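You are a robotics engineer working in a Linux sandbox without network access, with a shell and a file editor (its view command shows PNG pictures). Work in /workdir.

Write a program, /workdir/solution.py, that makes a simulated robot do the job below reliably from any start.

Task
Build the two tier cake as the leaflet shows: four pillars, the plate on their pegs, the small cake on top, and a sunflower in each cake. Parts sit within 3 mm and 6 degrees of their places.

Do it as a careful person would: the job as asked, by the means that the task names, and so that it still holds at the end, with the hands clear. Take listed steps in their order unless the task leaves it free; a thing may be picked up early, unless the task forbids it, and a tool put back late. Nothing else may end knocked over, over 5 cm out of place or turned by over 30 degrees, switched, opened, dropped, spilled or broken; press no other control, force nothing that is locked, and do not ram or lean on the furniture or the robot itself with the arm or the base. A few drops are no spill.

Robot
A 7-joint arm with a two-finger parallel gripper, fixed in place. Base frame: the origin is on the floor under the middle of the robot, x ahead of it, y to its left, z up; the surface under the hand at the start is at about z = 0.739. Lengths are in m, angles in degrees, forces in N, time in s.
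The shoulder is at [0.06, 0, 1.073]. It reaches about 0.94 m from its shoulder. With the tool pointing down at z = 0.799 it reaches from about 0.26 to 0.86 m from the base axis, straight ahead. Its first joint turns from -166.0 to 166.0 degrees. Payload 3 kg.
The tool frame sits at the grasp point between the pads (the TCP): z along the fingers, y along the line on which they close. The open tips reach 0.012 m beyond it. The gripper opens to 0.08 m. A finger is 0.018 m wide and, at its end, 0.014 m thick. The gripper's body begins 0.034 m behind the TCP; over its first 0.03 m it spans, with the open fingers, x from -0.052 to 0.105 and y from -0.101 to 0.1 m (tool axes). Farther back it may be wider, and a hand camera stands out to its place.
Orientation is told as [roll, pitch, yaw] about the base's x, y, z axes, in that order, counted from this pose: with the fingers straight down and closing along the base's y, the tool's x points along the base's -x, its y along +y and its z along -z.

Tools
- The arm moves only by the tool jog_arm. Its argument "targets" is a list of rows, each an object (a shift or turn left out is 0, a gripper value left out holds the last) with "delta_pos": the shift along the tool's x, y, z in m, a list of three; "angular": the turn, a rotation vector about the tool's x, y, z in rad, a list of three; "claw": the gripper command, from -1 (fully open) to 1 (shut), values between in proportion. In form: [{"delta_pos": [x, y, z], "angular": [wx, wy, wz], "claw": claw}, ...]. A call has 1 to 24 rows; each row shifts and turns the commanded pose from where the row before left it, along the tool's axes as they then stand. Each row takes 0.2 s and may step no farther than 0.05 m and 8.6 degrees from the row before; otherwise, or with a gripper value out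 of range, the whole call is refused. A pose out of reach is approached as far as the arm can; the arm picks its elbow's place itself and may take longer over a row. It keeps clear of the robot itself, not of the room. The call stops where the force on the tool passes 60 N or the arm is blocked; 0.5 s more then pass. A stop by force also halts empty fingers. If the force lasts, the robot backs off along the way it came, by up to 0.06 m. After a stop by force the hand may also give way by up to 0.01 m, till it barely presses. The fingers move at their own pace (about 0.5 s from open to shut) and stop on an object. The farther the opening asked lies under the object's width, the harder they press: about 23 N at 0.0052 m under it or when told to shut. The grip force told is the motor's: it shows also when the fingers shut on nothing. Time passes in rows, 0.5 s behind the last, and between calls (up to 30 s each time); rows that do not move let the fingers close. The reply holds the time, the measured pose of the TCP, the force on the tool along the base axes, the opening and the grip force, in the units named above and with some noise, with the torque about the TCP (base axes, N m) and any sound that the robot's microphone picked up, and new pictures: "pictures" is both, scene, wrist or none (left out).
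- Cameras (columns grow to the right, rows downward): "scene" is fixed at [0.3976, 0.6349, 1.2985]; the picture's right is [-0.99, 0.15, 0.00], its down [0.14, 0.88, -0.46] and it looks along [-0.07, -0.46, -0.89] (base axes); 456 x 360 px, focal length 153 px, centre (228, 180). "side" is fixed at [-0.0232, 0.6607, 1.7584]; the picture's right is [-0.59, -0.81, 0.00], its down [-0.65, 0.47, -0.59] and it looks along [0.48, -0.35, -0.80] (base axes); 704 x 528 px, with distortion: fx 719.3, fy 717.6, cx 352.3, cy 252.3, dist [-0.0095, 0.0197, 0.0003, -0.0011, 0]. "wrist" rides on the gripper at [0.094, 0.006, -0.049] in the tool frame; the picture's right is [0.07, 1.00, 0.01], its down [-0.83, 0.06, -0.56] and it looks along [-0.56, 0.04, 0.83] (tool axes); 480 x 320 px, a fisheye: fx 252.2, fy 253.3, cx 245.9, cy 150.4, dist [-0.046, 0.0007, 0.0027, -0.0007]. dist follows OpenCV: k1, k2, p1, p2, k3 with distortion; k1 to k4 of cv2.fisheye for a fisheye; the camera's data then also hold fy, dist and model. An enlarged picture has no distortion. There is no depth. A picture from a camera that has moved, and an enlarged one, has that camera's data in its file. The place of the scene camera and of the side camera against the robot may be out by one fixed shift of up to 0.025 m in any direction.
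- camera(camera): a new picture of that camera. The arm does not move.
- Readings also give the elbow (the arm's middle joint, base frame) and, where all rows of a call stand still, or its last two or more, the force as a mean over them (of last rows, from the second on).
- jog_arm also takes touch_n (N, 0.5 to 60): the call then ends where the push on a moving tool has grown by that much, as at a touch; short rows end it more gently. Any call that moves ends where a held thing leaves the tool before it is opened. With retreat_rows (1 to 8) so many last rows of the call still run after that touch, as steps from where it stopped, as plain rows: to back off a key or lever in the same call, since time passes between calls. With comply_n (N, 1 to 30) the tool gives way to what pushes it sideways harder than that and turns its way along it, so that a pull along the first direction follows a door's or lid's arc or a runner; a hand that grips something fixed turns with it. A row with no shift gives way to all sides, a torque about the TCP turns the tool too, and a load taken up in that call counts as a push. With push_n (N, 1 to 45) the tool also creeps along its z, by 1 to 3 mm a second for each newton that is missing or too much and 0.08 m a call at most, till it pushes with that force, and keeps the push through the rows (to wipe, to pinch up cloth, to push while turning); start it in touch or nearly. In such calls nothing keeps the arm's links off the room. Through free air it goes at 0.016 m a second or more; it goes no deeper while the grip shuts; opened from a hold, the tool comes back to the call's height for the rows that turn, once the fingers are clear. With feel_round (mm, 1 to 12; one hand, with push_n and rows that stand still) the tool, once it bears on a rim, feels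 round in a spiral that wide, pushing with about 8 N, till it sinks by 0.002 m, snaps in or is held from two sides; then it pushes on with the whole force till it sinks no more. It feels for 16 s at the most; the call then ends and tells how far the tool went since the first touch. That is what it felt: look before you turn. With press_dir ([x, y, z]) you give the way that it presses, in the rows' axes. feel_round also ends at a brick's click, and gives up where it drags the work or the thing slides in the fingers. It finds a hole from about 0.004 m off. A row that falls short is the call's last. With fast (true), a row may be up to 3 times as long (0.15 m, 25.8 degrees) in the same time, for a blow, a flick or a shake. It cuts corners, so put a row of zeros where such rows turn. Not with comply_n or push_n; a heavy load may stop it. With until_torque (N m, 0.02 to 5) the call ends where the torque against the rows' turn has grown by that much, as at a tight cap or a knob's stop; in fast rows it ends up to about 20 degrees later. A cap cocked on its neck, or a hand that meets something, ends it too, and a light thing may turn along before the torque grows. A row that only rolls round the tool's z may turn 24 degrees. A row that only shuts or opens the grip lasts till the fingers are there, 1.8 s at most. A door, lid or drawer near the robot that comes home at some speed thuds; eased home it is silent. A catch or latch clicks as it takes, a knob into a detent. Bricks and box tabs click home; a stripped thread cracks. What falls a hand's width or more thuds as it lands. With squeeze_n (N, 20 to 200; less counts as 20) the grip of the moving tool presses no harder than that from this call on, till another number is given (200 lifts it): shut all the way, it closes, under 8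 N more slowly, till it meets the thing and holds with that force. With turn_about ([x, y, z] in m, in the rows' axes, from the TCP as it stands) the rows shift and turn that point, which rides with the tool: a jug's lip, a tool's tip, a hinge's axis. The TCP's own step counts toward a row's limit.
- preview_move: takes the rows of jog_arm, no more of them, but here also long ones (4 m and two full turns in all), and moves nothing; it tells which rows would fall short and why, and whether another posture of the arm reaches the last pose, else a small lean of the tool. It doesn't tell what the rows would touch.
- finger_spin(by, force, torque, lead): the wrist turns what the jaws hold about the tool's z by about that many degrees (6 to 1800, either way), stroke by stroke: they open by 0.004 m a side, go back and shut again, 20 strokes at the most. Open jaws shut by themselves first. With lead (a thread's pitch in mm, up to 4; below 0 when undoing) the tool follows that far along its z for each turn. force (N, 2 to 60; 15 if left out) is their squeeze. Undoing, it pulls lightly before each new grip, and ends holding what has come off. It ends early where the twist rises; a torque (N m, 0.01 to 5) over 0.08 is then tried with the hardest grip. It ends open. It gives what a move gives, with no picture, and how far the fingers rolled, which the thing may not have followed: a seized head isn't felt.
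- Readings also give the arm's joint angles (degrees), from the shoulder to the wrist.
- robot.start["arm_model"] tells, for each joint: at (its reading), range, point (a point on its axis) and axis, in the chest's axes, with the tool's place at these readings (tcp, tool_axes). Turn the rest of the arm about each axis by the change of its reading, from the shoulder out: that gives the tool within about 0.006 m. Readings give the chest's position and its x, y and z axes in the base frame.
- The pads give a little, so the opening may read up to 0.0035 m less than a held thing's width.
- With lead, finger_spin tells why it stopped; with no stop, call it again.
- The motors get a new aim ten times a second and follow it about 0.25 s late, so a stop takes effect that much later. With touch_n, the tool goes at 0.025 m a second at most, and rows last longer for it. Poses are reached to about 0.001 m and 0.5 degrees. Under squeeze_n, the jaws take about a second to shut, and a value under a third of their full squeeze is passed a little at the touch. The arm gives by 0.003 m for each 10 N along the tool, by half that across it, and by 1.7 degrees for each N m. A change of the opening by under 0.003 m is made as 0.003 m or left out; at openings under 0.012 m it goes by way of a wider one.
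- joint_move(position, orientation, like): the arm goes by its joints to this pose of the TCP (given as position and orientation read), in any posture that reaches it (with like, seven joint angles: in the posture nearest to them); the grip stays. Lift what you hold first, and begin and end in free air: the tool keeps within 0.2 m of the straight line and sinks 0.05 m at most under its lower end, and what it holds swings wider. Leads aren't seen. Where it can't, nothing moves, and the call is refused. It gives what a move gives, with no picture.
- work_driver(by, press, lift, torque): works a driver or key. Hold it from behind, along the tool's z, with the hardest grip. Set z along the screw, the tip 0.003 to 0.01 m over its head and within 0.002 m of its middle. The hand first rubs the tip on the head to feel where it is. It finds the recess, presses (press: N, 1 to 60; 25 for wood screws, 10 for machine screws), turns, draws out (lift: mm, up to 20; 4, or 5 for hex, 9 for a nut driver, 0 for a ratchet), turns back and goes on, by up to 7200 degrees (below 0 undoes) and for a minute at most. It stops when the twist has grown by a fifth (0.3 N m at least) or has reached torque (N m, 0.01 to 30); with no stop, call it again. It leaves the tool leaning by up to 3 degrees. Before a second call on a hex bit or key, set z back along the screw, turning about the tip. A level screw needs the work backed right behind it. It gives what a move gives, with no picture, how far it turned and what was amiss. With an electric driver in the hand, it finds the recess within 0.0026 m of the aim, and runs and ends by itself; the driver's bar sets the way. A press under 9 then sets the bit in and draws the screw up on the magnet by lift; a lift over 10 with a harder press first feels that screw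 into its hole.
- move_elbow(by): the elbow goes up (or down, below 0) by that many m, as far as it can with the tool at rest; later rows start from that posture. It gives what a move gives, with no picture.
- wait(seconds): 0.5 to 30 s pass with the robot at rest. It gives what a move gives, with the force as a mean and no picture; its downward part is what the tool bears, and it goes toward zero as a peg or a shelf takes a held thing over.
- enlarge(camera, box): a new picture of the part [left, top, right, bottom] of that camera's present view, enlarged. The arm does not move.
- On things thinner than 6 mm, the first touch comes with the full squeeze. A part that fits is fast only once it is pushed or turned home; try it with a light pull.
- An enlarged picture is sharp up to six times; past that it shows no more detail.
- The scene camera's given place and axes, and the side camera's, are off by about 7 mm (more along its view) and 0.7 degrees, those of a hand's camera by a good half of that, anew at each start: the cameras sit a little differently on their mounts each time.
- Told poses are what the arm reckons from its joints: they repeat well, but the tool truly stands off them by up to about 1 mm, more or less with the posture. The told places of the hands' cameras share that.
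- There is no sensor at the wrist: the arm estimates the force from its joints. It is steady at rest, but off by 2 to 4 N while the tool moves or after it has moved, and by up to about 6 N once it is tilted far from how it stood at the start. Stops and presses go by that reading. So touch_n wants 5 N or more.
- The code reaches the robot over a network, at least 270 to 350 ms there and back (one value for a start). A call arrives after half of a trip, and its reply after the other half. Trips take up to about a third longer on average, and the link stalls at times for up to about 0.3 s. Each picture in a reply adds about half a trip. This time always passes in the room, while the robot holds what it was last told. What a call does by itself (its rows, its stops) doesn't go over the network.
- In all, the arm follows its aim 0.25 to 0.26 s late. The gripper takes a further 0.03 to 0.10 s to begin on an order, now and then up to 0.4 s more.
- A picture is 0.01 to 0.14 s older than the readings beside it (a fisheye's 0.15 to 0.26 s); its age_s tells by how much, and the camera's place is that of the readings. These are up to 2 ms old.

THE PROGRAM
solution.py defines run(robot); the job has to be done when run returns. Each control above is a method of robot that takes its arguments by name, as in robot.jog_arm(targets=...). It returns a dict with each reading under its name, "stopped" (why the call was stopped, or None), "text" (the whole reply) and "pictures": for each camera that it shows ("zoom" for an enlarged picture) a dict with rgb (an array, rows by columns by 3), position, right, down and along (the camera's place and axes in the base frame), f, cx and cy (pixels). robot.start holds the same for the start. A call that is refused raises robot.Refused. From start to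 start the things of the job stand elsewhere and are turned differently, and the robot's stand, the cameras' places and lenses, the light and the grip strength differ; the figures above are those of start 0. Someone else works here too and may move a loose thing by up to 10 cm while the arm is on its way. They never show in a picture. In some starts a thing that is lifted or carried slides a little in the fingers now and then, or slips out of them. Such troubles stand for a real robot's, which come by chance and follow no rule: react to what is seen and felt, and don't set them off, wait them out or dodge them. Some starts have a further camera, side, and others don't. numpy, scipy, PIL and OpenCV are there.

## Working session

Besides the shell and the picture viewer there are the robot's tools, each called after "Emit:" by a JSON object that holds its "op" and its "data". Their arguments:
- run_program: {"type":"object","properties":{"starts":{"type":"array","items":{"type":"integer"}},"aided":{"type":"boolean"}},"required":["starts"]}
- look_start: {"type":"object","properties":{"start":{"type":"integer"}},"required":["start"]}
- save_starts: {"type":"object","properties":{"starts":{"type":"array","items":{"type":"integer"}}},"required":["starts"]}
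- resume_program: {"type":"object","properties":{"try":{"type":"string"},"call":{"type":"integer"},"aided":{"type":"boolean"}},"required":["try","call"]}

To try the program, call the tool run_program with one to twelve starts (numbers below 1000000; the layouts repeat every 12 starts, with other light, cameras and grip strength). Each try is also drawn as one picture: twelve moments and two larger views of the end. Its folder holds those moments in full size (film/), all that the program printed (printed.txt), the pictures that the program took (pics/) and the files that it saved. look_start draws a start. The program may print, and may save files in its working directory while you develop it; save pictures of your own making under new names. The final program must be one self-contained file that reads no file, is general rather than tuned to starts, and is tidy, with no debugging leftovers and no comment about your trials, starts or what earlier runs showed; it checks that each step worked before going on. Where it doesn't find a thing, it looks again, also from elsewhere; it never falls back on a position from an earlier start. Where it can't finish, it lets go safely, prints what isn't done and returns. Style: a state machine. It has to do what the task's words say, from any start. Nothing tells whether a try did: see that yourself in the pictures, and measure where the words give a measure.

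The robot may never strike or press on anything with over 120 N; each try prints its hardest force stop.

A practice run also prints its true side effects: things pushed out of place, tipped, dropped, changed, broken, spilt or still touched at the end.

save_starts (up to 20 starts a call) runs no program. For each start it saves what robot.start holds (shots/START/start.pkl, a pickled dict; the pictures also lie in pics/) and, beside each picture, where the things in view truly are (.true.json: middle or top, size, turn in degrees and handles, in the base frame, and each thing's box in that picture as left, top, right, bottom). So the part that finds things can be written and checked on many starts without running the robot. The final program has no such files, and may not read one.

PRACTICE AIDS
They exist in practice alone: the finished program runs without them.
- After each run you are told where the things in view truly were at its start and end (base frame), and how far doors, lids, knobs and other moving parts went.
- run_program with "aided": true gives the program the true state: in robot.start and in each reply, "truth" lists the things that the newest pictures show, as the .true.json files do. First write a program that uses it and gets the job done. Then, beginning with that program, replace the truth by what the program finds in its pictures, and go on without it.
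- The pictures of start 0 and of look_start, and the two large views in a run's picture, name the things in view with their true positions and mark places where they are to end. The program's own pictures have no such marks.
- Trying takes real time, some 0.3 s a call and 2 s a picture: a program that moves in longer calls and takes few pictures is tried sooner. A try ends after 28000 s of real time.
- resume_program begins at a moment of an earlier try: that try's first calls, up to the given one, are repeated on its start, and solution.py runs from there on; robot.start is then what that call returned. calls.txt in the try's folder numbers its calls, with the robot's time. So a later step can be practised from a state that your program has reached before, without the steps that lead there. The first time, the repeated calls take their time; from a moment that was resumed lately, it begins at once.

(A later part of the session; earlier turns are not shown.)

```bash
cd /workdir && cat src/07*.py
```

```text
# -------------------------------------------------------------------------------- state machine

class Job:
    """Each state is a method that returns the next state; a Trouble leads to RECOVER."""
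    TRIES = 8          # troubles allowed for one step
    GOOD = 0.5         # the least quality of a fit that is believed
    HOVER = 0.075      # how far over its seat a part is brought
    CLEAR = 0.31       # at this height over the table the hand passes over everything

    def __init__(self, robot):
        self.robot = robot
        self.arm = Arm(robot)
        self.eye = Eye(robot, self.arm)
        self.table, self.scale = 0.739, 1.0
        self.cake = None      # the top of the large cake's tube, with x toward a socket
        self.chart = None
        self.spots = {}       # kind -> rough poses of the loose parts
        self.built = {}       # step -> the part's pose on the large cake
        self.kind = FLOWER    # the kind of the part to be picked
        self.part = None      # its pose
        self.held = None      # the pose of the held part in the tool frame
        self.shape = ()       # the held part's outlines
        self.turn = 0.0       # how far round its seat the held part goes down
        self.lost = None      # where the part was when it left the hand
        self.blocked = []     # the grips of this step that the hand did not get to
        self.troubles = 0

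    def run(self):
        state = self.survey
        while state:
            try:
                state = state()
            except (Trouble, self.robot.Refused) as trouble:
                print(f"{state.__name__}: {trouble}")
                self.troubles += 1
                state = self.recover if self.troubles <= self.TRIES and self.step else self.finish

    @property
    def step(self):
        return next((step for step in STEPS if step not in self.built), None)

    @property
    def onward(self):
        return self.turn_over if self.kind is OVERTURNED else self.carry

    # ----- states

    def survey(self):
        """SURVEY: looks round until the large cake shows."""
        views, start = [], bearing(np.array(self.robot.start["position"]))
        for turn in (0, 28, 56, -28, 84, -56, 112, -84):
            self.travel(from_stance(min(start + turn * DEG, 108 * DEG), 0.38, self.table + 0.38))
            views.append(self.eye.look())
            self.chart = Chart(views, self.table, self.scale)
            for spot in self.chart.large_cakes() if len(views) > 2 else ():
                if self.find_large_cake(spot):
                    return self.calibrate
        raise Trouble("the large cake is not in sight")

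    def calibrate(self):
        """CALIBRATE: views the sockets from many sides, for the cake's pose and the camera's own."""
        views = []
        for twist, roll, pitch, aside, height in (
                (0, 0, 0, 0.12, 0.17), (-75, 0, 0, 0, 0.11), (0, 24, 0, 0, 0.12), (0, 0, 0, -0.11, 0.15),
                (0, 0, 24, 0, 0.13), (0, -24, 0, 0, 0.12), (90, 0, 0, 0, 0.1), (170, 0, 0, 0, 0.11),
                (80, 0, 0, 0.1, 0.2)):
            attitude = yaw(bearing(self.cake.p) + twist * DEG) @ rotation(np.array([roll, pitch, 0]) * DEG)
            self.travel(Pose(self.cake.p + attitude @ (0.02, aside, height), attitude @ FINGERS_DOWN))
            views.append(self.eye.look(self.cake.outward(0.08 * circle(12)), 0.005))
            found, self.scale, self.eye.mount = calibrate(views, self.cake, self.scale, self.eye.mount)
            self.cake = found.pose
            if agreement([trace for trace in found.traces if trace.view is views[-1]]) < self.GOOD:
                raise Trouble("the views of the large cake do not agree")
        outward = bearing(self.cake.p)
        self.cake = Pose(self.cake.p, yaw(outward + wrap(self.cake.heading - outward, np.pi / 2)))
        self.table = self.cake.p[2] - LARGE_CAKE_HEIGHT * self.scale
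        return self.sweep

    def sweep(self):
        """SWEEP: charts the table along two arcs; along other ones after each trouble."""
        turns = bearing(self.cake.p) + np.linspace(-55, 55, 6 + self.troubles % 3) * DEG
        turns = (turns - max(0, turns.max() - 108 * DEG))[::self.sides(self.cake.p)[1]]
        inner = (0.38, 0.35, 0.32, 0.42)[self.troubles % 4]
        views = []
        for radius, turn in (*product([inner], turns), *product([inner + 0.2], turns[::-1])):
            self.travel(from_stance(turn, radius, self.table + 0.38))
            views.append(self.eye.look())
        self.chart = Chart(views, self.table, self.scale)
        if self.troubles and not any(map(self.find_large_cake, self.chart.large_cakes() + [self.cake.p])):
            print("the top of the large cake does not show as it should")
        for kind, points in zip((FLOWER, PILLAR, PLATE, SMALL_CAKE), self.chart.loose_parts(self.cake.p)):
            wanted = sum(step.kind is kind for step in STEPS if step not in self.built)
            self.spots[kind] = [Pose(point - kind.middle * self.scale * UP)
                                for point in sorted(points[:wanted], key=reach) + points[wanted:]]
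        if self.lost:
            self.spots[self.step.kind].append(self.lost)
            self.spots[self.step.kind].sort(key=lambda spot: norm((spot.p - self.lost.p)[:2]))
        return self.find

    def find(self):
        """FIND: looks at the likely spots, one by one, until the next part shows at one."""
        spots = self.spots[self.step.kind]
        while spots:
            if self.inspect(spots.pop(0)) and not any(self.sits(step, self.part, 10 * MM) for step in self.built):
                on_post = self.step is CAKE_STEP and norm(self.part.p - self.seat().p) < 9 * MM
                return self.verify if on_post else self.pick
        raise Trouble(f"no {self.step.kind.name} is in sight")

    def pick(self):
        """PICK: looks once more from just above the part, grips it and lifts it clear."""
        kind, arm = self.kind, self.arm
        grip = self.choose_grip()
        arm.set_gap(self.opening)
        self.travel(self.before(grip))
        view = self.eye.look(kind.hull(self.part, self.scale), 0.008)
        found = fit_part(kind, self.scale, self.part, [view], [1.5, 1.5, 0.03, 0.3, 0.3, 1], 6,
                         kind.pivot(self.part, self.scale))
        if found.quality < 0.8 * self.GOOD or norm(found.pose.p - self.part.p) > 5 * MM:
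            raise Trouble(f"the {kind.name} is no longer where it was")
        grip, self.part = found.pose @ self.part.inverse() @ grip, found.pose
        if arm.slide(grip, 0.015, touch_n=9):
            self.blocked.append(grip)
            raise Trouble(f"the hand met something on its way to the {kind.name}")
        arm.settle(grip, within=0.7 * MM)
        arm.close_on(kind.width * self.scale - kind.pinch, kind.force)
        if not arm.holds():
            raise Trouble(f"the fingers did not meet the {kind.name}")
        self.held, self.shape = arm.pose.inverse() @ self.part, kind.close_shape(self.part, self.scale, view)
        self.expect(arm.slide(arm.pose.shifted(0.05 * UP), 0.03))
        return self.onward

    def turn_over(self):
        """TURN OVER: chooses where to lay an overturned flower on its side, so that its heart is free."""
        terrain, laid = self.terrain(), laying_down(self.held, self.scale)
        tools = [Pose(clearing, yaw(angle * DEG)) @ laid
                 for clearing in self.chart.clearings for angle in range(0, 360, 15)]
        options = [(self.awkwardness(tool, terrain) + 2 * norm(tool.p - self.part.p), tool) for tool in tools]
        self.part = self.best_pose(options) @ self.held
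        return self.set_down

    def carry(self):
        """CARRY: brings the part over its seat, and sees that the cake is still there."""
        self.check_grip()
        self.turn = self.choose_turn()
        self.check_cake(self.seated(self.HOVER))
        self.travel(self.seated(self.HOVER))
        self.check_grip()
        return self.insert

    def insert(self):
        """INSERT: lowers the part slowly into its seat; where it meets a rim, tries close beside."""
        arm, depth, short = self.arm, self.step.depth * self.scale, -self.kind.press * self.scale
        self.expect(arm.slide(self.seated(depth + 12 * MM), 0.04))
        self.check_grip()
        for beside in (np.zeros(3), *(1.8 * MM * circle(6))):
            mouth = self.seated(depth + 2 * MM).shifted(beside)
            arm.slide(mouth, 0.01, touch_n=9)
            arm.settle(mouth, self.held.p)
            arm.slide(self.seated(short).shifted(beside), 0.005, touch_n=7)
            self.check_grip()
            left = (arm.pose @ self.held).p[2] - self.seat().p[2] - max(short, 0)
            if left < 0.55 * depth:
                return self.release
        raise Trouble(f"the {self.kind.name} does not go home")

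    def release(self):
        """RELEASE: opens and draws the hand back."""
        self.let_go()
        return self.verify

    def verify(self):
        """VERIFY: measures the part in its seat, and where the cake now stands."""
        step, views = self.step, self.top_views()
        # The soft ring shows less exactly than it sits once it lies flat round its post.
        freedom, within = (0.3, 4.5 * MM) if step is CAKE_STEP else (4, 2.8 * MM)
        found = fit_part(step.kind, self.scale, self.seat(), views, [2, 2, freedom, freedom, freedom, 3], 8)
        self.cake = self.locate_cake([self.cake], views, 8) or self.cake
        if found.quality < self.GOOD or not self.sits(step, found.pose, within):
            raise Trouble(f"the {step.kind.name} does not sit in its place")
        self.built[step] = Pose(step.seat * self.scale, yaw(found.pose.heading - self.cake.heading))
        self.troubles, self.lost, self.blocked = 0, None, []
        print(f"done: {step.name}")
        return self.find if self.step else self.finish

    def recover(self):
        """RECOVER: backs off; tries once more with a part that is still held, or takes stock anew."""
        if self.held and self.arm.holds():
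            self.arm.slide(self.arm.pose.shifted(0.04 * UP), 0.02)
            return self.onward if self.troubles % 2 else self.set_down
        self.let_go()
        if self.spots:
            return self.sweep
        self.cake, self.scale, self.eye.mount = None, 1.0, Pose()
        return self.survey

    def set_down(self):
        """SET DOWN: puts the held part where it was picked, or where it is to be turned over."""
        grip = self.part @ self.held.inverse()
        self.travel(grip.shifted(0.06 * UP))
        self.arm.slide(grip, 0.008, touch_n=7)
        if norm(self.arm.pose.p - grip.p) > 0.025:
            self.blocked.append(grip)
            raise Trouble(f"there is no room to set the {self.kind.name} down")
        self.let_go()
        return self.sweep

    def finish(self):
        """FINISH: takes the empty hand away, and tells what is left undone."""
        with suppress(Trouble, self.robot.Refused):
            if self.held and self.arm.holds():
                self.set_down()
        with suppress(Trouble, self.robot.Refused):
            if self.step:
                self.let_go()
            self.travel(from_stance(bearing(self.arm.pose.p), 0.36, self.table + 0.42))
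        undone = [step.name for step in STEPS if step not in self.built]
        print("not done: " + ", ".join(undone) if undone else "the cake is built")

    # ----- seeing

    def landmarks(self):
        """The outlines that show on top of what is built so far, the middle one first."""
        shapes = {step: placed(step.kind.shape, Pose(step.seat, pose.R)) for step, pose in self.built.items()}
        if PLATE_STEP in shapes:
            return shapes[PLATE_STEP][:1] if CAKE_STEP in shapes else shapes[PLATE_STEP]
        return sum((shapes.get(step) or placed(SOCKET if step.kind is PILLAR else TUBE, Pose(step.seat * (1, 1, 0)))
                    for step in LOWER_STEPS), ())

    def locate_cake(self, guesses, views, within, rise=0.03):
        """The pose of the large cake by its landmarks, or None; rise is how unsure its height is."""
        for view in views if CAKE_STEP in self.built else ():
            view.screen(SMALL_CAKE.hull(guesses[0] @ self.built[CAKE_STEP], self.scale))
        found = fit(self.landmarks(), self.scale, guesses, views, [20, 20, rise, 0.03, 0.03, 5], within)
        return Pose(found.pose.p, yaw(found.pose.heading)) if found.quality > self.GOOD else None

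    def find_large_cake(self, spot):
        """Looks down on the large cake at a rough spot; tells whether its pose was found."""
        top = np.r_[spot[:2], self.table + LARGE_CAKE_HEIGHT * self.scale]
        self.travel(from_stance(bearing(top), reach(top) + 0.04, self.table + self.CLEAR))
        view = self.eye.look(top + 0.12 * circle(12))
        top = fit(self.landmarks()[:1], self.scale, [Pose(top)], [view], [50, 50] + [0.03] * 4, 45).pose.p
        heading, shares = (self.cake.heading, [0]) if self.cake else (0, [-0.08, -0.04, 0, 0.04, 0.08])
        guesses = [Pose(top + share * (top - view.pose.p), yaw(heading + angle * DEG))
                   for share in shares for angle in range(-45, 45, 3)]
        found = self.locate_cake(guesses, [view], 3, 0.03 if self.cake else 20)
        self.cake = found or self.cake
        return found is not None

    def top_views(self):
        """Two views of all that stands on the large cake, from either side."""
        top = np.r_[self.cake.p[:2], self.seat().p[2] + self.kind.height * self.scale]
        points = np.vstack([self.kind.hull(self.seat(), self.scale), self.cake.outward(0.08 * circle(12))])
        views = []
        for side in self.sides(top):
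            self.travel(from_stance(bearing(top) + side * 0.06 / reach(top), reach(top), top[2] + 0.12))
            views.append(self.eye.look(points, 0.008))
        return views

    def sides(self, point):
        """Left and right of a point, the nearer side first."""
        return (-1, 1) if bearing(self.arm.pose.p) < bearing(point) else (1, -1)

    def inspect(self, spot):
        """Looks at a rough pose from two sides; tells whether the next part lies there, and notes how."""
        kind, views = self.step.kind, []
        middle = kind.pivot(spot, self.scale)
        around = norm(kind.hull(spot, self.scale) - middle.p).max()
        for side in self.sides(middle.p):
            radius = np.clip(reach(middle.p) - 0.08, 0.36, 0.7)
            angle = min(bearing(middle.p), 110 * DEG - 0.12 / radius) + side * 0.12 / radius
            self.travel(from_stance(angle, radius, max(self.table + self.CLEAR, middle.p[2] + 0.18)))
            views.append(self.eye.look(middle.p[None], around + 0.025))
        self.kind, found = fit_loose(kind, self.scale, middle, views)
        self.part = found.pose
        return found.quality > self.GOOD

    def check_grip(self):
        """Sees that the part is still held, and measures how it sits in the fingers."""
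        kind, arm = self.kind, self.arm
        view = self.eye.look(kind.hull(arm.pose @ self.held, self.scale), 0.006)
        for shape in (self.shape, kind.shape):   # a seat hides some of the details
            found = fit_held(kind, shape, self.scale, self.held, view, arm.gap + arm.PAD_GIVE * arm.squeeze)
            if found.quality > 0.8 * self.GOOD and arm.holds():
                self.held = view.tool.inverse() @ found.pose
                return
        raise Trouble(f"the {kind.name} is not in the hand as it was")

    def check_cake(self, near):
        """Looks past the held part at the cake, from a tool pose as near the given one as will do."""
        points = self.cake.outward(np.vstack([solid.hull() for solid in self.landmarks()]) * self.scale)
        held = self.kind.hull(self.held, self.scale)
        free = np.zeros(self.eye.lens.size[::-1], np.uint8)
        free[5:230, 20:-20] = 1
        cv2.fillConvexPoly(free, cv2.convexHull(self.eye.pixels(Pose(), held).astype(np.int32)), 0)

        def merit(shift):
            tool = near.shifted(shift)
            if not 0.33 < reach(tool.p) < reach(near.p) + 0.05 or strain(tool) > strain(near) + 0.5:
                return -np.inf
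            pixels = self.eye.pixels(tool, points).astype(int).clip(0, self.eye.lens.size - 1)
            return min(free[pixels[:, 1], pixels[:, 0]].mean(), 0.55) - norm(shift)

        self.travel(near.shifted(max(lattice((-0.2, -0.2, 0), (0.2, 0.2, 0.15), 0.051), key=merit)))
        view = self.eye.look(points, 0.005)
        view.screen(view.tool.outward(held))
        found = self.locate_cake([self.cake], [view], 8)
        if found is None:
            raise Trouble("the large cake is no longer where it was")
        if norm(found.p - self.cake.p) > 2 * MM:   # less is within the error of one slanted view
            self.cake = found

    # ----- planning and moving

    @property
    def opening(self):
        return self.kind.width * self.scale + self.kind.slack

    def seat(self, turn=None):
        return self.cake @ Pose(self.step.seat * self.scale, yaw(self.turn if turn is None else turn))

    def sits(self, step, pose, within):
        return norm(self.cake.inward(pose.p) - step.seat * self.scale) < within and pose.tilt < 5.5 * DEG

    def seated(self, above=0.0):
        """The tool pose that holds the part so far above its seat."""
        return (self.seat() @ self.held.inverse()).shifted(above * UP)

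    @staticmethod
    def before(tool):
        """Where the hand stands before it reaches in, and after it has let go."""
        return tool @ Pose(0.07 * unit((UP - tool.axis) @ tool.R * (1, 0, 1)))

    def terrain(self):
        hulls = [kind.hull(spot, self.scale) for kind, spots in self.spots.items() for spot in spots
                 if norm((spot.p - self.cake.p)[:2]) > 0.16]
        if self.cake:
            hulls += [self.cake.outward(LARGE_CAKE_BODY.hull() * self.scale)]
            hulls += [step.kind.hull(self.cake @ pose, self.scale) for step, pose in self.built.items()]
        return Terrain(self.chart, hulls)

    def awkwardness(self, tool, terrain):
        unlike = [norm(tool.outward(HAND) - grip.outward(HAND)).max() for grip in self.blocked]
        return strain(tool) + terrain.crowding(tool, self.opening) + 4 * ramp(np.array(unlike), 0.1, 0).sum()

    def turns(self, held, terrain):
        """The ways round in which a part held so can be seated, as (cost, turn), the best first."""
        return sorted((self.awkwardness(self.seat(turn) @ held.inverse(), terrain), turn)
                      for turn in np.linspace(0, 2 * np.pi, self.kind.turns, endpoint=False))

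    def best_pose(self, options):
        """Of (cost, tool pose), the cheapest pose that the arm can get to."""
        for cost, tool in sorted(options, key=lambda option: option[0]):
            if cost < np.inf and self.arm.can_follow(self.path(self.before(tool)) + [tool]):
                return tool
        raise Trouble(f"the arm does not reach far enough for the {self.kind.name}")

    def choose_grip(self):
        """The grip that is easiest to take, and to put the part down with."""
        terrain = self.terrain()
        options = [(self.awkwardness(tool, terrain) + 3 * lean ** 2 + lean, tool)
                   for tool, lean in grips(self.kind, self.part, self.scale, self.table)]
        if self.kind is OVERTURNED:
            return self.best_pose([(cost + 500 * laying_down(tool.inverse() @ self.part, self.scale).p[2], tool)
                                   for cost, tool in options])
        return self.best_pose([(cost + 0.5 * self.turns(tool.inverse() @ self.part, terrain)[0][0], tool)
                               for cost, tool in sorted(options, key=lambda option: option[0])[:16]])

    def choose_turn(self):
        for cost, turn in self.turns(self.held, self.terrain()):
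            tool = self.seat(turn) @ self.held.inverse()
            if cost < np.inf and self.arm.can_follow(self.path(tool.shifted(self.HOVER * UP)) + [tool]):
                return turn
        raise Trouble(f"the {self.kind.name} cannot be seated as it is held")

    def path(self, goal):
        """The lowest route to the goal on which the hand and its load keep clear."""
        start, stride = self.arm.pose, 0.022 if self.held else 0.045
        if self.chart is None:
            return route(start, goal, goal.p[2], stride)
        points = [HAND, *finger_hulls(self.arm.gap)]
        points = np.vstack(points + ([self.kind.hull(self.held, self.scale)] if self.held else []))
        terrain = self.terrain()
        ends = [(end.p, terrain.room(end.outward(points)) - 2 * MM) for end in (start, goal)]

        def clear(pose):
            wanted = min(0.025, *(room + 0.5 * max(0, norm((pose.p - p)[:2]) - 0.02) for p, room in ends))
            return terrain.room(pose.outward(points)) > wanted

        for height in (0, *np.arange(max(start.p[2], goal.p[2]), self.table + 0.42, 0.025)):
            path = route(start, goal, height, stride)
            if all(clear(pose) for a, b in zip(path, path[1:]) for pose in line(a, b, 0.02)):
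                break
        return path

    def travel(self, goal):
        off = self.arm.pose.inverse() @ goal
        if norm(off.p) > 4 * MM or norm(rotation_vector(off.R)) > 1.5 * DEG:
            self.expect(self.arm.follow(self.path(goal)))
            self.arm.raise_elbow()

    def let_go(self):
        """Opens the fingers and draws them back."""
        if self.held:
            self.lost, self.held = self.arm.pose @ self.held, None
        self.arm.set_gap(max(self.opening, self.arm.gap))
        if self.arm.pose.p[2] < self.table + self.CLEAR:
            self.expect(self.arm.slide(self.before(self.arm.pose), 0.04))

    @staticmethod
    def expect(stopped):
        if stopped:
            raise Trouble(f"the arm was stopped: {stopped}")


def run(robot):
    Job(robot).run()
```

```bash
cd /workdir && cat mk mr tools/lg; ls dev tools; cat dev/hooks.py 2>/dev/null | head -120; ls runs | tail -15
```

```text
#!/bin/bash
cd /workdir; cat src/*.py dev/hooks.py "$@" > solution.py; python -c "import solution"
#!/bin/bash
# mr run call [extra.py]: solution.py that resumes at a state of an earlier run
cd /workdir; python - $1 $2 <<'P'
import pickle,sys,zlib
b=zlib.compress(pickle.dumps(pickle.load(open(f'runs/{sys.argv[1]}/snap.pkl','rb'))[int(sys.argv[2])]))
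open('/tmp/res.py','w').write(f'\n_START=lambda rec:_resume(rec,{b!r})\n')
P
shift 2; ./mk /tmp/res.py "$@"
#!/bin/bash
# lg run [from-pattern] [to-pattern]
sed -n "/${2:-CAL}/,\${p;/${3:-ZZZ}/q}" /workdir/runs/$1/log.txt | sed -E "s/ wait 0 .* gap/ w/; s/stopped in row ([0-9]+): the held thing left.*/LEFT r\1/; s/stopped in row ([0-9]+): the force on the tool changed.*/TOUCH r\1/; s/\{'touch_n': ([0-9]+)\}/t\1/; s/ +j-?[0-9]+,-?[0-9]+$//; s/\['stops so.*N'\]//; s/, / /g; s/  +/ /g; s/ jog_//" | awk '/ w /{printf " |%s %s",$4,$5; next}{printf "\n%s",substr($0,1,170)}END{print ""}'
dev:
base.py
cache.py
col.py
d1.py
d10.py
d11.py
d12.py
d13.py
d14.py
d15.py
d16.py
d2.py
d3.py
d4.py
d5.py
d6.py
d7.py
d8.py
d9.py
e1.py
e10.py
e11.py
e12.py
e13.py
e14.py
e15.py
e16.py
e17.py
e18.py
e19.py
e2.py
e20.py
e21.py
e22.py
e23.py
e24.py
e25.py
e26.py
e27.py
e28.py
e29.py
e3.py
e30.py
e4.py
e5.py
e6.py
e7.py
e8.py
e9.py
fc.py
fit0.py
hooks.py
lib.py
prof.py
prof2.py
replay.py
smoke.py
sw.py
sweeps.pkl
t1.py
t2.py
t3.py
t4.py
t5.py

tools:
chart.py
closes.py
creep.py
drops.py
ed.py
lg
mont.py
res.py
show.py
slides.py
summ.py


# ======================= DEV HOOKS =======================
import pickle as _pk, time as _time, traceback as _tb
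np.set_printoptions(precision=2,suppress=True,linewidth=250)
_LOG=[]; _CLK=[0.]; _TRUTH={}
def _say(*a): _LOG.append('%6.1f '%_CLK[0]+' '.join(str(x) for x in a))
_print=print
def print(*a): _say('PRINT',*a)
class _Rec:
    def __init__(s,r): s.r=r; s.start=r.start; s.Refused=r.Refused; s.tape=[('start',None,s.strip(r.start))]; s.truth(r.start)
    def strip(s,r): return dict(r,pictures={k:{a:b for a,b in p.items() if a!='rgb'} for k,p in r.get('pictures',{}).items()})
    def truth(s,r):
        for t in r.get('truth') or []:
            L=_TRUTH.setdefault(t['name'],[]); c=np.array(t['centre'])
            if not any(norm(c-x)<.0016 for x in L):
                L.append(c)
                if _CLK[0]>0: _say('    true',t['name'],t['centre'],'yaw',t['yaw'],'tilt',t['tilt'],t['foot_top_z'])
    def __getattr__(s,n):
        def call(**k):
            r=getattr(s.r,n)(**k); s.tape.append((n,k,s.strip(r))); _CLK[0]=r.get('clock',_CLK[0])
            if 'position' in r:
                extra=[l for l in r['text'].split('\n') if l.split(':')[0] not in('clock','position','orientation','wrist_force','moment','finger_gap','gripper_force','joint angles','elbow','chest position','chest axes','mean force','stops so far',"joints allow a turn about the tool's z of")]
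                _say(' #%d'%(len(s.tape)-1),n[:4],len(k.get('targets',[])),{a:b for a,b in k.items() if a not in('targets','position','orientation','like')} or '',r['position'],r['orientation'],'F',r['wrist_force'],'gap',r['finger_gap'],r['gripper_force'],(r['stopped'] or '')[:60],[e for e in extra if not e.startswith('stopped')] or '','j%d,%d'%(r['joint angles'][0],r['joint angles'][2]))
            elif n=='preview_move' and 'short' in r['text']: _say('  preview',r['text'][:200])
            s.truth(r); return r
        return call
def _report(F):
    d={}
    for t in F.traces: d.setdefault(t.solid.profile[0][0],[]).append(t)
    return f"q {F.quality:.2f} p {F.pose.p*1e3} tilt {swing(UP,F.pose.axis)[:2]/DEG} hd {F.pose.heading/DEG:.1f} "+' '.join(f"{k}:{agreement(v):.2f}/{sum(len(t.sure) for t in v)}" for k,v in d.items())
_fit=fit; _NF=[0]; _ONFIT=[]; _GF=[]
def fit(shape,scale,guesses,views,*a,**k):
    import sys
    F=_fit(shape,scale,guesses,views,*a,**k); _NF[0]+=1; who=sys._getframe(1).f_code.co_name.replace('fit_held','check_grip')
    if who=='fit_part': who=sys._getframe(3).f_code.co_name
    who=who.replace('fit_loose','inspect')
    if not views[0].squash: _say('  fit%d'%_NF[0],who,_report(F),'moved',(F.pose.p-guesses[0].p)*1e3)
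    if who=='check_grip': _GF.append((F.error,_NF[0],views[0].squash,F.quality))
    for f in _ONFIT: f(_NF[0],who,F,(shape,scale,guesses,views)+a,k)
    return F
_fp=fit_part
def fit_part(*a):
    n=_NF[0]; F=_fp(*a)
    if _NF[0]>n+1: _say('  dented',_report(F))
    return F
def _wrap(name):
    f=getattr(Job,name)
    def g(s,*a,**k):
        if name!='check_grip':
            _say('STATE',name,s.step and s.step.name,'call',len(s.robot.tape)-1)
            if name in('find','carry','insert','release','pick','verify','recover'):
                d={k:v for k,v in s.__dict__.items() if k not in('robot','arm','eye','chart','spots','built','survey','shape','kind')}; d['_over']=s.kind is OVERTURNED; d['_ang']=s.shape and getattr(s.shape[-1],'angles',())
                _SNAP[len(s.robot.tape)-1]=(name,_flat(d),_flat({k.name:v for k,v in s.spots.items()}),_flat({STEPS.index(k):v for k,v in s.built.items()}),_flat(s.eye.mount),_flat(s.eye.bracket),s.chart and (s.chart.fixtures,s.chart.clearings))
        r=f(s,*a,**k)
        if name=='calibrate': _say('  CAL',s.cake.p*1e3,s.cake.heading/DEG,'S %.4f'%s.scale,'table %.4f'%s.table,s.eye.mount.p*1e3,rotation_vector(s.eye.mount.R)/DEG)
        if name=='sweep':
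            for kk,sp in s.spots.items(): _say('  SPOTS',kk.name,[(p.p*1e3).round().astype(int).tolist() for p in sp])
        if name=='check_grip' and s.held: _say('  held',s.held.p*1e3,'axis',s.held.axis[:2]/DEG,'tcp in part',s.held.inverse().p*1e3/s.scale,'err %.2f fit%d sq %.3f q %.2f'%min(_GF),'%d/%d'%(_GF.index(min(_GF)),len(_GF))); _GF.clear()
        return r
    g.__name__=name; setattr(Job,name,g)
_SNAP={}
def _flat(x): return ('P',x.p,x.R) if isinstance(x,Pose) else {k:_flat(v) for k,v in x.items()} if isinstance(x,dict) else [_flat(v) for v in x] if isinstance(x,list) else x
def _full(x): return Pose(x[1],x[2]) if isinstance(x,tuple) and len(x)==3 and isinstance(x[0],str) else {k:_full(v) for k,v in x.items()} if isinstance(x,dict) else [_full(v) for v in x] if isinstance(x,list) else x
for _n,_f in list(vars(Job).items()):
    if _n=='check_grip' or (callable(_f) and (_f.__doc__ or '').split(':')[0].isupper()): _wrap(_n)
def _resume(rec,blob):
    name,d,spots,built,mount,bracket,fix=_pk.loads(__import__('zlib').decompress(blob))
    rec.start=rec.wait(seconds=.5)
    j=Job(rec); j.__dict__.update(_full(d)); j.spots={k:_full(spots[k.name]) for k in(FLOWER,PILLAR,PLATE,SMALL_CAKE)}
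    j.built={STEPS[k]:_full(v) for k,v in built.items()}; j.eye.mount=_full(mount); j.eye.bracket=_full(bracket)
    j.chart=Chart([],j.table,j.scale); j.chart.fixtures,j.chart.clearings=fix if isinstance(fix,tuple) else (fix,[]); j.kind=OVERTURNED if getattr(j,'_over',0) else j.step.kind; j.survey=getattr(j,name)
    j.shape=j.kind.shape+(replace(ICING,angles=j._ang),) if getattr(j,'_ang',0) else j.kind.shape if j.kind is SMALL_CAKE else j.kind.close_shape(0,0,0)
    return j
_START=Job
def run(robot):
    rec=_Rec(robot)
    try: _START(rec).run()
    except StopIteration: pass
    except Exception: _say('CRASH',_tb.format_exc())
    finally:
        if not hasattr(type(robot),'offline_tape'):
            open('log.txt','w').write('\n'.join(_LOG)+'\n'); _pk.dump(rec.tape,open('tape.pkl','wb')); _pk.dump(_SNAP,open('snap.pkl','wb'))
047_start82
048_start69
049_start73
050_start88
050_start89
050_start90
050_start91
050_start92
050_start93
050_start94
050_start95
050_start96
050_start97
050_start98
050_start99
```

```bash
cd /workdir && ls runs/050_start97; tools/lg 050_start97 70 140 | cut -c1-260 | head -120
```

```text
calls.txt
film
film.png
log.txt
pics
printed.txt
snap.pkl
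solution.py
tape.pkl

 132.4 fit10 inspect q 0.10 p [147.27 401.5 803.17] tilt [-8. 2.53] hd 32.3 17.1:0.04/170 40.25:0.12/264 38.85:0.11/264 moved [-5.26 1.8 12.02]
 132.4 dented q 0.10 p [147.27 401.5 803.17] tilt [-8. 2.53] hd 32.3 17.1:0.04/170 40.25:0.12/264 38.85:0.11/264
 132.4 fit29 inspect q 0.44 p [ 78.98 385.96 848.99] tilt [-28.72 44.84] hd -0.0 17.1:0.13/175 40.7:0.65/250 moved [-80.02 -53.44 81.48]
 132.4 fit30 inspect q 0.27 p [ 83.44 392.28 836.46] tilt [-25.16 43.01] hd 15.8 17.1:0.14/173 40.25:0.30/225 38.85:0.32/229 moved [ 4.47 6.31 -12.52]
 132.4 dented q 0.37 p [ 80.59 388.06 842.96] tilt [-28.08 43.7 ] hd 12.8 17.1:0.08/178 40.25:0.51/135 38.85:0.58/122
 132.4 fit49 inspect q 0.37 p [160.15 432.15 841.21] tilt [7.62 6.8 ] hd 0.1 27.2:0.01/184 40.7:0.63/250 moved [ 1.15 9.15 45.04]
 132.4 fit50 inspect q 0.13 p [160.21 433.09 842.14] tilt [5.45 5.38] hd 3.2 27.2:0.02/184 40.25:0.16/264 38.85:0.19/264 moved [0.06 0.95 0.93]
 132.4 fit51 inspect q 0.41 p [115.08 390.17 841.39] tilt [-49.59 66.01] hd -2.0 27.2:0.03/184 40.7:0.68/250 moved [-43.92 -36.74 44.42]
 132.4 fit52 inspect q 0.08 p [111.14 395.84 841.07] tilt [-48.22 66.78] hd 17.6 27.2:0.03/184 40.25:0.09/144 38.85:0.11/138 moved [-3.94 5.68 -0.32]
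 139.4 #99 10 [-0.0091 0.4934 1.081] [0.1 0.3 98.0] F [-3.1 -0.9 0.2] gap 0.08 0.0 ["out of reach approached as far as the arm can: row 3 (row 3: the arm would meet the r |0.08 0.0
 143.1 #102 9 [-0.0325 0.5244 1.0769] [0.3 -0.2 100.1] F [0.3 0.2 2.3] gap 0.08 0.0 ["out of reach approached as far as the arm can: row 3 (row 3: the arm would meet the  |0.08 0.1
 144.8 fit53 inspect q 0.98 p [-85.99 789.92 745.91] tilt [0.25 0.09] hd 0.0 17.1:0.94/168 40.7:0.98/250 moved [-1.99 3.92 -0.26]
 144.8 fit54 inspect q 0.99 p [-86.13 790.12 745.44] tilt [-0.12 0.06] hd 2.0 17.1:0.95/168 40.25:0.98/264 38.85:0.98/264 moved [-0.14 0.2 -0.48]
 144.8 STATE pick sunflower in the large cake call 104
 144.8 preview would fall short: row 1 2 3 4 5 6 7 8 9 10 11 12 13 (row 1: the arm would meet the robot's body; short by 0.005 m and 2.0 degrees; another posture of the a
 144.8 preview would fall short: row 1 2 3 4 5 6 7 8 9 10 11 12 13 14 15 16 17 18 19 20 21 22 23 (row 1: the arm would meet the robot's body; short by 0.006 m and 2.0 deg
 144.8 preview would fall short: row 1 2 3 4 5 6 7 8 9 10 11 12 13 (row 1: the arm would meet the robot's body; short by 0.015 m and 6.0 degrees; another posture of the a
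 144.8 preview would fall short: row 1 2 3 4 5 6 7 8 9 10 11 12 13 14 15 16 17 18 19 20 21 22 23 (row 1: the arm would meet the robot's body; short by 0.006 m and 2.0 deg
 144.8 preview would fall short: row 1 2 3 4 5 6 7 8 9 10 11 12 (row 1: the arm would meet the robot's body; short by 0.016 m and 7.0 degrees; another posture of the arm 
 144.8 preview would fall short: row 1 2 3 4 5 6 7 8 9 10 11 12 13 14 15 16 17 18 19 20 21 22 (row 1: the arm would meet the robot's body; short by 0.006 m and 2.0 degree
 144.8 preview would fall short: row 1 2 3 4 5 6 7 8 9 10 11 12 13 14 15 16 17 18 19 (row 1: the arm would meet the robot's body; short by 0.008 m and 2.0 degrees; anothe
 144.8 preview would fall short: row 1 2 3 4 5 6 7 8 9 10 11 12 (row 1: the arm would meet the robot's body; short by 0.017 m and 6.0 degrees; another posture of the arm 
 144.8 preview would fall short: row 1 2 3 4 5 6 7 8 9 10 11 12 (row 1: the arm would meet the robot's body; short by 0.016 m and 8.0 degrees; another posture of the arm 
 144.8 preview would fall short: row 1 2 3 4 5 6 7 8 9 10 11 12 13 14 15 16 17 18 19 20 (row 1: the arm would meet the robot's body; short by 0.008 m and 2.0 degrees; ano
 144.8 preview would fall short: row 1 2 3 4 5 6 7 8 9 10 11 12 13 (row 1: the arm would meet the robot's body; short by 0.015 m and 7.0 degrees; another posture of the a
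 144.8 preview would fall short: row 1 2 3 4 5 6 7 8 9 10 11 12 13 14 15 16 17 18 19 20 21 (row 1: the arm would meet the robot's body; short by 0.007 m and 2.0 degrees; 
 144.8 preview would fall short: row 1 2 3 4 5 6 7 8 9 10 11 12 13 14 (row 1: the arm would meet the robot's body; short by 0.005 m and 2.0 degrees; another posture of th
 144.8 preview would fall short: row 1 2 3 4 5 6 7 8 9 10 11 12 13 14 15 16 17 18 19 20 21 22 (row 1: the arm would meet the robot's body; short by 0.007 m and 2.0 degree
 144.8 preview would fall short: row 1 2 3 4 5 6 7 8 9 10 11 12 13 14 15 16 17 (row 1: the arm would meet the robot's body; short by 0.011 m and 2.0 degrees; another post
 144.8 preview would fall short: row 1 2 3 4 5 6 7 8 9 10 11 12 13 14 15 16 17 18 19 20 21 22 23 (row 1: the arm would meet the robot's body; short by 0.006 m and 2.0 deg
 144.8 PRINT pick: the arm does not reach far enough for the sunflower
 144.8 STATE recover sunflower in the large cake call 120
 153.3 #121 3 {'squeeze_n': 20} [-0.0325 0.5242 1.0769] [0.3 -0.2 100.1] F [0.3 0.5 2.4] gap 0.08 0.1 |0.08 0.0
 154.6 STATE sweep sunflower in the large cake call 122
 156.3 #123 8 [-0.0469 0.4279 1.1019] [-0.1 -0.1 104.0] F [-2.1 1.4 1.7] gap 0.08 0.0 ["out of reach approached as far as the arm can: row 4 (row 4: the arm would meet th |0.08 0.0
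 159.6 #126 7 [-0.0467 0.4283 1.1018] [0.0 0.1 104.0] F [-2.3 1.2 1.6] gap 0.08 0.1 ["out of reach approached as far as the arm can: row 1 (row 1: the arm would meet the  |0.08 0.0
 163.1 #129 9 [-0.0327 0.4264 1.1029] [0.0 0.1 102.5] F [-2.5 -1.1 1.0] gap 0.08 0.1 ["out of reach approached as far as the arm can: row 2 (row 2: the arm would meet the |0.08 0.1
 166.3 #132 12 [-0.0327 0.4263 1.1029] [0.0 0.1 102.5] F [-2.5 -1.2 1.0] gap 0.08 0.1 ["out of reach approached as far as the arm can: row 1 (row 1: the arm would meet th |0.08 0.1
 169.6 #135 15 [-0.0327 0.4263 1.1029] [0.0 0.1 102.5] F [-2.5 -1.2 1.0] gap 0.08 0.0 ["out of reach approached as far as the arm can: row 1 (row 1: the arm would meet th |0.08 0.0
 172.9 #138 18 [-0.0327 0.4263 1.1029] [0.0 0.1 102.5] F [-2.5 -1.2 1.0] gap 0.08 0.1 ["out of reach approached as far as the arm can: row 1 (row 1: the arm would meet th |0.08 0.2
 176.2 #141 21 [-0.0327 0.4263 1.1029] [0.0 0.1 102.5] F [-2.5 -1.2 0.9] gap 0.08 0.1 ["out of reach approached as far as the arm can: row 1 (row 1: the arm would meet th |0.08 0.1
 179.4 #144 24 [-0.0327 0.4263 1.1029] [0.0 0.1 102.5] F [-2.5 -1.2 1.0] gap 0.08 0.0 ["out of reach approached as far as the arm can: row 1 (row 1: the arm would meet th
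 180.5 #145 2 [-0.0327 0.4263 1.1029] [0.0 0.1 102.5] F [-2.6 -1.2 1.0] gap 0.08 0.0 ["out of reach approached as far as the arm can: row 1 (row 1: the arm would meet the |0.08 0.0
 183.8 #148 22 [-0.0327 0.4263 1.1029] [0.0 0.1 102.5] F [-2.5 -1.2 0.9] gap 0.08 0.2 ["out of reach approached as far as the arm can: row 1 (row 1: the arm would meet th |0.08 0.2
 187.1 #151 18 [-0.0327 0.4263 1.1029] [0.0 0.1 102.5] F [-2.4 -1.2 0.7] gap 0.08 0.1 ["out of reach approached as far as the arm can: row 1 (row 1: the arm would meet th |0.08 0.1
 190.3 #154 14 [-0.0327 0.4263 1.1029] [0.0 0.1 102.5] F [-2.5 -1.3 0.9] gap 0.08 0.0 ["out of reach approached as far as the arm can: row 1 (row 1: the arm would meet th |0.08 0.1
 193.7 #157 11 [-0.0327 0.4263 1.1029] [0.0 0.1 102.5] F [-2.6 -1.2 0.9] gap 0.08 0.1 ["out of reach approached as far as the arm can: row 1 (row 1: the arm would meet th |0.08 0.1
 197.3 #160 7 [-0.0127 0.4592 1.1089] [0.1 0.0 99.2] F [-1.4 -1.2 2.3] gap 0.08 0.0 ["out of reach approached as far as the arm can: row 3 (row 3: the arm would meet the  |0.08 0.0
 201.6 #163 6 [-0.1101 0.5228 1.1257] [-0.2 0.0 107.6] F [-0.6 -0.4 1.8] gap 0.08 0.1 |0.08 0.2
 205.9 #166 12 [-0.0861 0.5317 1.1214] [-0.2 0.0 105.3] F [-4.2 -0.7 1.9] gap 0.08 0.1 ["out of reach approached as far as the arm can: row 2 (row 2: the arm would meet t |0.08 0.1
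 207.6 fit55 find_large_cake q 0.81 p [261.35 484.32 841.46] tilt [-0. -0.] hd 0.0 11.6:0.81/47 moved [ 3.35 -7.68 0. ]
 207.6 fit56 locate_cake q 0.88 p [261.86 484.38 841.46] tilt [-0. 0.] hd 105.0 11.6:0.89/48 10.1:0.72/100 5:0.93/144 moved [0.52 0.06 0. ]
 207.6 SPOTS sunflower [[-84 786 746] [219 858 746] [234 417 764] [144 417 799] [141 477 799]]
 207.6 SPOTS pillar [[312 633 694] [465 621 752] [540 612 694] [486 654 752] [393 630 694]]
 207.6 SPOTS plate []
 207.6 SPOTS small cake []
 207.6 STATE find sunflower in the large cake call 168
 222.9 #169 7 [-0.0907 0.5375 1.118] [-0.3 0.0 105.3] F [-1.5 0.9 1.8] gap 0.08 0.1 ["out of reach approached as far as the arm can: row 1 (row 1: the arm would meet the  |0.08 0.1
 226.2 #172 9 [-0.0907 0.5375 1.1181] [-0.3 -0.1 105.3] F [-1.5 0.7 2.0] gap 0.08 0.1 ["out of reach approached as far as the arm can: row 1 (row 1: the arm would meet th |0.08 0.1
 227.9 fit57 inspect q 0.98 p [-84.26 789.12 745.08] tilt [0.23 0.11] hd 0.0 17.1:0.95/170 40.7:0.98/250 moved [-0.26 3.12 -1.09]
 227.9 fit58 inspect q 0.99 p [-84.3 789.51 744.31] tilt [-0.1 0.05] hd 2.0 17.1:0.95/170 40.25:0.98/264 38.85:0.98/264 moved [-0.04 0.39 -0.77]
 227.9 STATE pick sunflower in the large cake call 174
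 227.9 preview would fall short: row 1 2 3 4 5 6 7 8 9 10 11 12 13 (row 1: the arm would meet the robot's body; short by 0.005 m and 2.0 degrees; another posture of the a
 227.9 preview would fall short: row 1 2 3 4 5 6 7 8 9 10 11 12 13 (row 1: the arm would meet the robot's body; short by 0.013 m and 6.0 degrees; another posture of the a
 227.9 preview would fall short: row 1 2 3 4 5 6 7 8 9 10 11 12 (row 1: the arm would meet the robot's body; short by 0.015 m and 7.0 degrees; another posture of the arm 
 227.9 preview would fall short: row 1 2 3 4 5 6 7 8 9 10 11 12 13 (row 1: the arm would meet the robot's body; short by 0.013 m and 6.0 degrees; another posture of the a
 227.9 preview would fall short: row 1 2 3 4 5 6 7 8 9 10 11 12 13 (row 1: the arm would meet the robot's body; short by 0.005 m and 2.0 degrees; another posture of the a
 227.9 preview would fall short: row 1 2 3 4 5 6 7 8 9 10 11 12 13 14 15 (row 1: the arm would meet the robot's body; short by 0.004 m and 2.0 degrees; another posture of
 227.9 preview would fall short: row 1 2 3 4 5 6 7 8 9 10 11 12 13 14 15 (row 1: the arm would meet the robot's body; short by 0.012 m and 6.0 degrees; another posture of
 227.9 preview would fall short: row 1 2 3 4 5 6 7 8 9 10 11 12 13 14 (row 1: the arm would meet the robot's body; short by 0.013 m and 6.0 degrees; another posture of th
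 227.9 preview would fall short: row 2 3 4 5 6 7 8 9 10 11 12 13 14 15 16 (row 2: the arm would meet the robot's body; short by 0.018 m and 10.0 degrees; another posture 
 227.9 preview would fall short: row 1 2 3 4 5 6 7 8 9 10 11 12 13 (row 1: the arm would meet the robot's body; short by 0.005 m and 2.0 degrees; another posture of the a
 227.9 preview would fall short: row 1 2 3 4 5 6 7 8 9 10 11 12 13 (row 1: the arm would meet the robot's body; short by 0.015 m and 6.0 degrees; another posture of the a
 227.9 preview would fall short: row 2 3 4 5 6 7 8 9 10 11 12 13 14 15 16 (row 2: the arm would meet the robot's body; short by 0.007 m and 4.0 degrees; another posture o
 227.9 preview would fall short: row 1 2 3 4 5 6 7 8 9 10 11 12 (row 1: the arm would meet the robot's body; short by 0.017 m and 6.0 degrees; another posture of the arm 
 227.9 preview would fall short: row 1 2 3 4 5 6 7 8 9 10 11 12 13 14 15 16 17 18 19 20 21 22 23 (row 1: the arm would meet the robot's body; short by 0.006 m and 2.0 deg
 227.9 preview would fall short: row 2 3 4 5 6 7 8 9 10 11 12 13 14 (row 2: the arm would meet the robot's body; short by 0.021 m and 9.0 degrees; another posture of the 
 227.9 preview would fall short: row 2 3 4 5 6 7 8 9 10 11 12 13 14 (row 2: the arm would meet the robot's body; short by 0.013 m and 6.0 degrees; another posture of the 
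 227.9 PRINT pick: the arm does not reach far enough for the sunflower
 227.9 STATE recover sunflower in the large cake call 190
 236.3 #191 3 {'squeeze_n': 20} [-0.0907 0.5375 1.1181] [-0.3 -0.1 105.3] F [-1.7 0.7 2.0] gap 0.08 0.1 |0.08 0.0
 237.7 STATE sweep sunflower in the large cake call 192
 239.6 #193 9 [-0.0621 0.4013 1.1236] [0.0 0.2 106.9] F [-1.8 0.3 1.2] gap 0.08 0.0 ["out of reach approached as far as the arm can: row 5 (row 5: the arm would meet the  |0.08 0.1
 242.8 #196 7 [-0.0622 0.4014 1.1236] [0.0 0.2 106.9] F [-1.1 0.3 1.4] gap 0.08 0.0 ["out of reach approached as far as the arm can: row 1 (row 1: the arm would meet the  |0.08 0.1
 246.6 #199 9 [-0.0468 0.3988 1.1238] [-0.1 0.1 105.0] F [-3.5 1.0 0.5] gap 0.08 0.2 ["out of reach approached as far as the arm can: row 2 (row 2: the arm would meet the |0.08 0.1
 249.9 #202 11 [-0.0469 0.3988 1.1238] [-0.1 0.2 105.0] F [-3.5 0.9 0.5] gap 0.08 0.1 ["out of reach approached as far as the arm can: row 1 (row 1: the arm would meet th |0.08 0.1
 253.1 #205 13 [-0.0469 0.3988 1.1238] [-0.1 0.2 105.0] F [-3.5 0.9 0.5] gap 0.08 0.0 ["out of reach approached as far as the arm can: row 1 (row 1: the arm would meet th |0.08 0.1
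 256.4 #208 16 [-0.0469 0.3988 1.1238] [-0.1 0.2 105.0] F [-3.4 0.9 0.5] gap 0.08 0.0 ["out of reach approached as far as the arm can: row 1 (row 1: the arm would meet th |0.08 0.0
 259.7 #211 18 [-0.0469 0.3988 1.1238] [-0.1 0.2 105.0] F [-3.4 0.8 0.5] gap 0.08 0.2 ["out of reach approached as far as the arm can: row 1 (row 1: the arm would meet th |0.08 0.1
 263.0 #214 21 [-0.0469 0.3988 1.1238] [-0.1 0.2 105.0] F [-3.4 0.9 0.6] gap 0.08 0.1 ["out of reach approached as far as the arm can: row 1 (row 1: the arm would meet th |0.08 0.1
 266.3 #217 24 [-0.0469 0.3988 1.1238] [-0.1 0.2 105.0] F [-3.5 0.9 0.5] gap 0.08 0.1 ["out of reach approached as far as the arm can: row 1 (row 1: the arm would meet th
 267.4 #218 1 [-0.0469 0.3988 1.1238] [-0.1 0.2 105.0] F [-3.4 0.9 0.5] gap 0.08 0.1 |0.08 0.0
 270.7 #221 22 [-0.0469 0.3988 1.1238] [-0.1 0.2 105.0] F [-3.5 0.9 0.6] gap 0.08 0.1 ["out of reach approached as far as the arm can: row 1 (row 1: the arm would meet th |0.08 0.1
 274.2 #224 19 [-0.0346 0.405 1.124] [-0.1 0.2 103.5] F [-2.3 -1.5 1.1] gap 0.08 0.1 ["out of reach approached as far as the arm can: row 2 (row 2: the arm would meet the |0.08 0.1
 277.5 #227 15 [-0.0347 0.4048 1.124] [-0.1 0.2 103.5] F [-2.3 -1.5 1.1] gap 0.08 0.0 ["out of reach approached as far as the arm can: row 1 (row 1: the arm would meet th |0.08 0.1
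 280.8 #230 12 [-0.0347 0.4048 1.124] [-0.1 0.2 103.5] F [-2.3 -1.5 1.0] gap 0.08 0.0 ["out of reach approached as far as the arm can: row 1 (row 1: the arm would meet th |0.08 0.1
 284.0 #233 9 [-0.0347 0.4048 1.124] [-0.1 0.2 103.5] F [-2.2 -1.5 1.2] gap 0.08 0.0 ["out of reach approached as far as the arm can: row 1 (row 1: the arm would meet the |0.08 0.2
 287.5 #236 7 [-0.0304 0.4141 1.1233] [-0.1 0.2 102.5] F [-2.4 -0.7 3.4] gap 0.08 0.0 ["out of reach approached as far as the arm can: row 2 (row 2: the arm would meet th |0.08 0.1
 291.8 #239 6 [-0.1002 0.4952 1.1265] [0.3 -0.2 107.7] F [-1.3 0.3 0.3] gap 0.08 0.0 |0.08 0.1
 296.4 #242 13 [-0.0476 0.5163 1.1159] [0.4 -0.1 102.1] F [-3.2 0.1 0.7] gap 0.08 0.1 ["out of reach approached as far as the arm can: row 3 (row 3: the arm would meet th |0.08 0.1
 298.1 fit59 find_large_cake q 0.81 p [260.67 484.95 841.46] tilt [0. 0.] hd 0.0 11.6:0.81/48 moved [-0.33 -1.05 0. ]
 298.1 fit60 locate_cake q 0.82 p [260.9 485.05 841.46] tilt [-0. -0.] hd 105.0 11.6:0.83/47 10.1:0.68/100 5:0.86/144 moved [0.23 0.09 0. ]
 298.1 SPOTS sunflower [[-84 789 746] [219 858 746] [231 417 764] [159 423 764] [150 489 764]]
 298.1 SPOTS pillar [[309 636 694] [465 618 752] [540 612 694] [588 732 694] [519 378 694]]
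 298.1 SPOTS plate []
 298.1 SPOTS small cake []
 298.1 STATE find sunflower in the large cake call 244
 314.9 #245 8 [-0.0567 0.5275 1.1116] [0.3 0.0 102.6] F [-0.5 -1.0 1.2] gap 0.08 0.0 ["out of reach approached as far as the arm can: row 2 (row 2: the arm would meet the |0.08 0.1
 318.2 #248 8 [-0.0566 0.5275 1.1116] [0.3 0.0 102.6] F [-0.2 -1.0 1.1] gap 0.08 0.1 ["out of reach approached as far as the arm can: row 1 (row 1: the arm would meet the |0.08 0.1
 319.9 fit61 inspect q 0.97 p [-85.09 789.2 745.53] tilt [0.2 0.18] hd 0.0 17.1:0.94/170 40.7:0.98/250 moved [-1.09 0.2 -0.64]
 319.9 fit62 inspect q 0.99 p [-85.13 789.61 744.8 ] tilt [-0.1 0.06] hd 2.0 17.1:0.95/168 40.25:0.98/264 38.85:0.98/264 moved [-0.03 0.41 -0.73]
 319.9 STATE pick sunflower in the large cake call 250
 319.9 preview would fall short: row 1 2 3 4 5 6 7 8 9 10 11 12 13 (row 1: the arm would meet the robot's body; short by 0.014 m and 6.0 degrees; another posture of the a
 319.9 preview would fall short: row 1 2 3 4 5 6 7 8 9 10 11 12 13 (row 1: the arm would meet the robot's body; short by 0.015 m and 6.0 degrees; another posture of the a
 319.9 preview would fall short: row 1 2 3 4 5 6 7 8 9 10 11 12 13 (row 1: the arm would meet the robot's body; short by 0.005 m and 2.0 degrees; another posture of the a
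 319.9 preview would fall short: row 1 2 3 4 5 6 7 8 9 10 11 12 (row 1: the arm would meet the robot's body; short by 0.016 m and 6.0 degrees; another posture of the arm 
 319.9 preview would fall short: row 1 2 3 4 5 6 7 8 9 10 11 12 13 14 (row 1: the arm would meet the robot's body; short by 0.005 m and 2.0 degrees; another posture of th
 319.9 preview would fall short: row 1 2 3 4 5 6 7 8 9 10 11 12 13 14 (row 1: the arm would meet the robot's body; short by 0.014 m and 6.0 degrees; another posture of th
 319.9 preview would fall short: row 1 2 3 4 5 6 7 8 9 10 11 12 13 (row 1: the arm would meet the robot's body; short by 0.005 m and 2.0 degrees; another posture of the a
```

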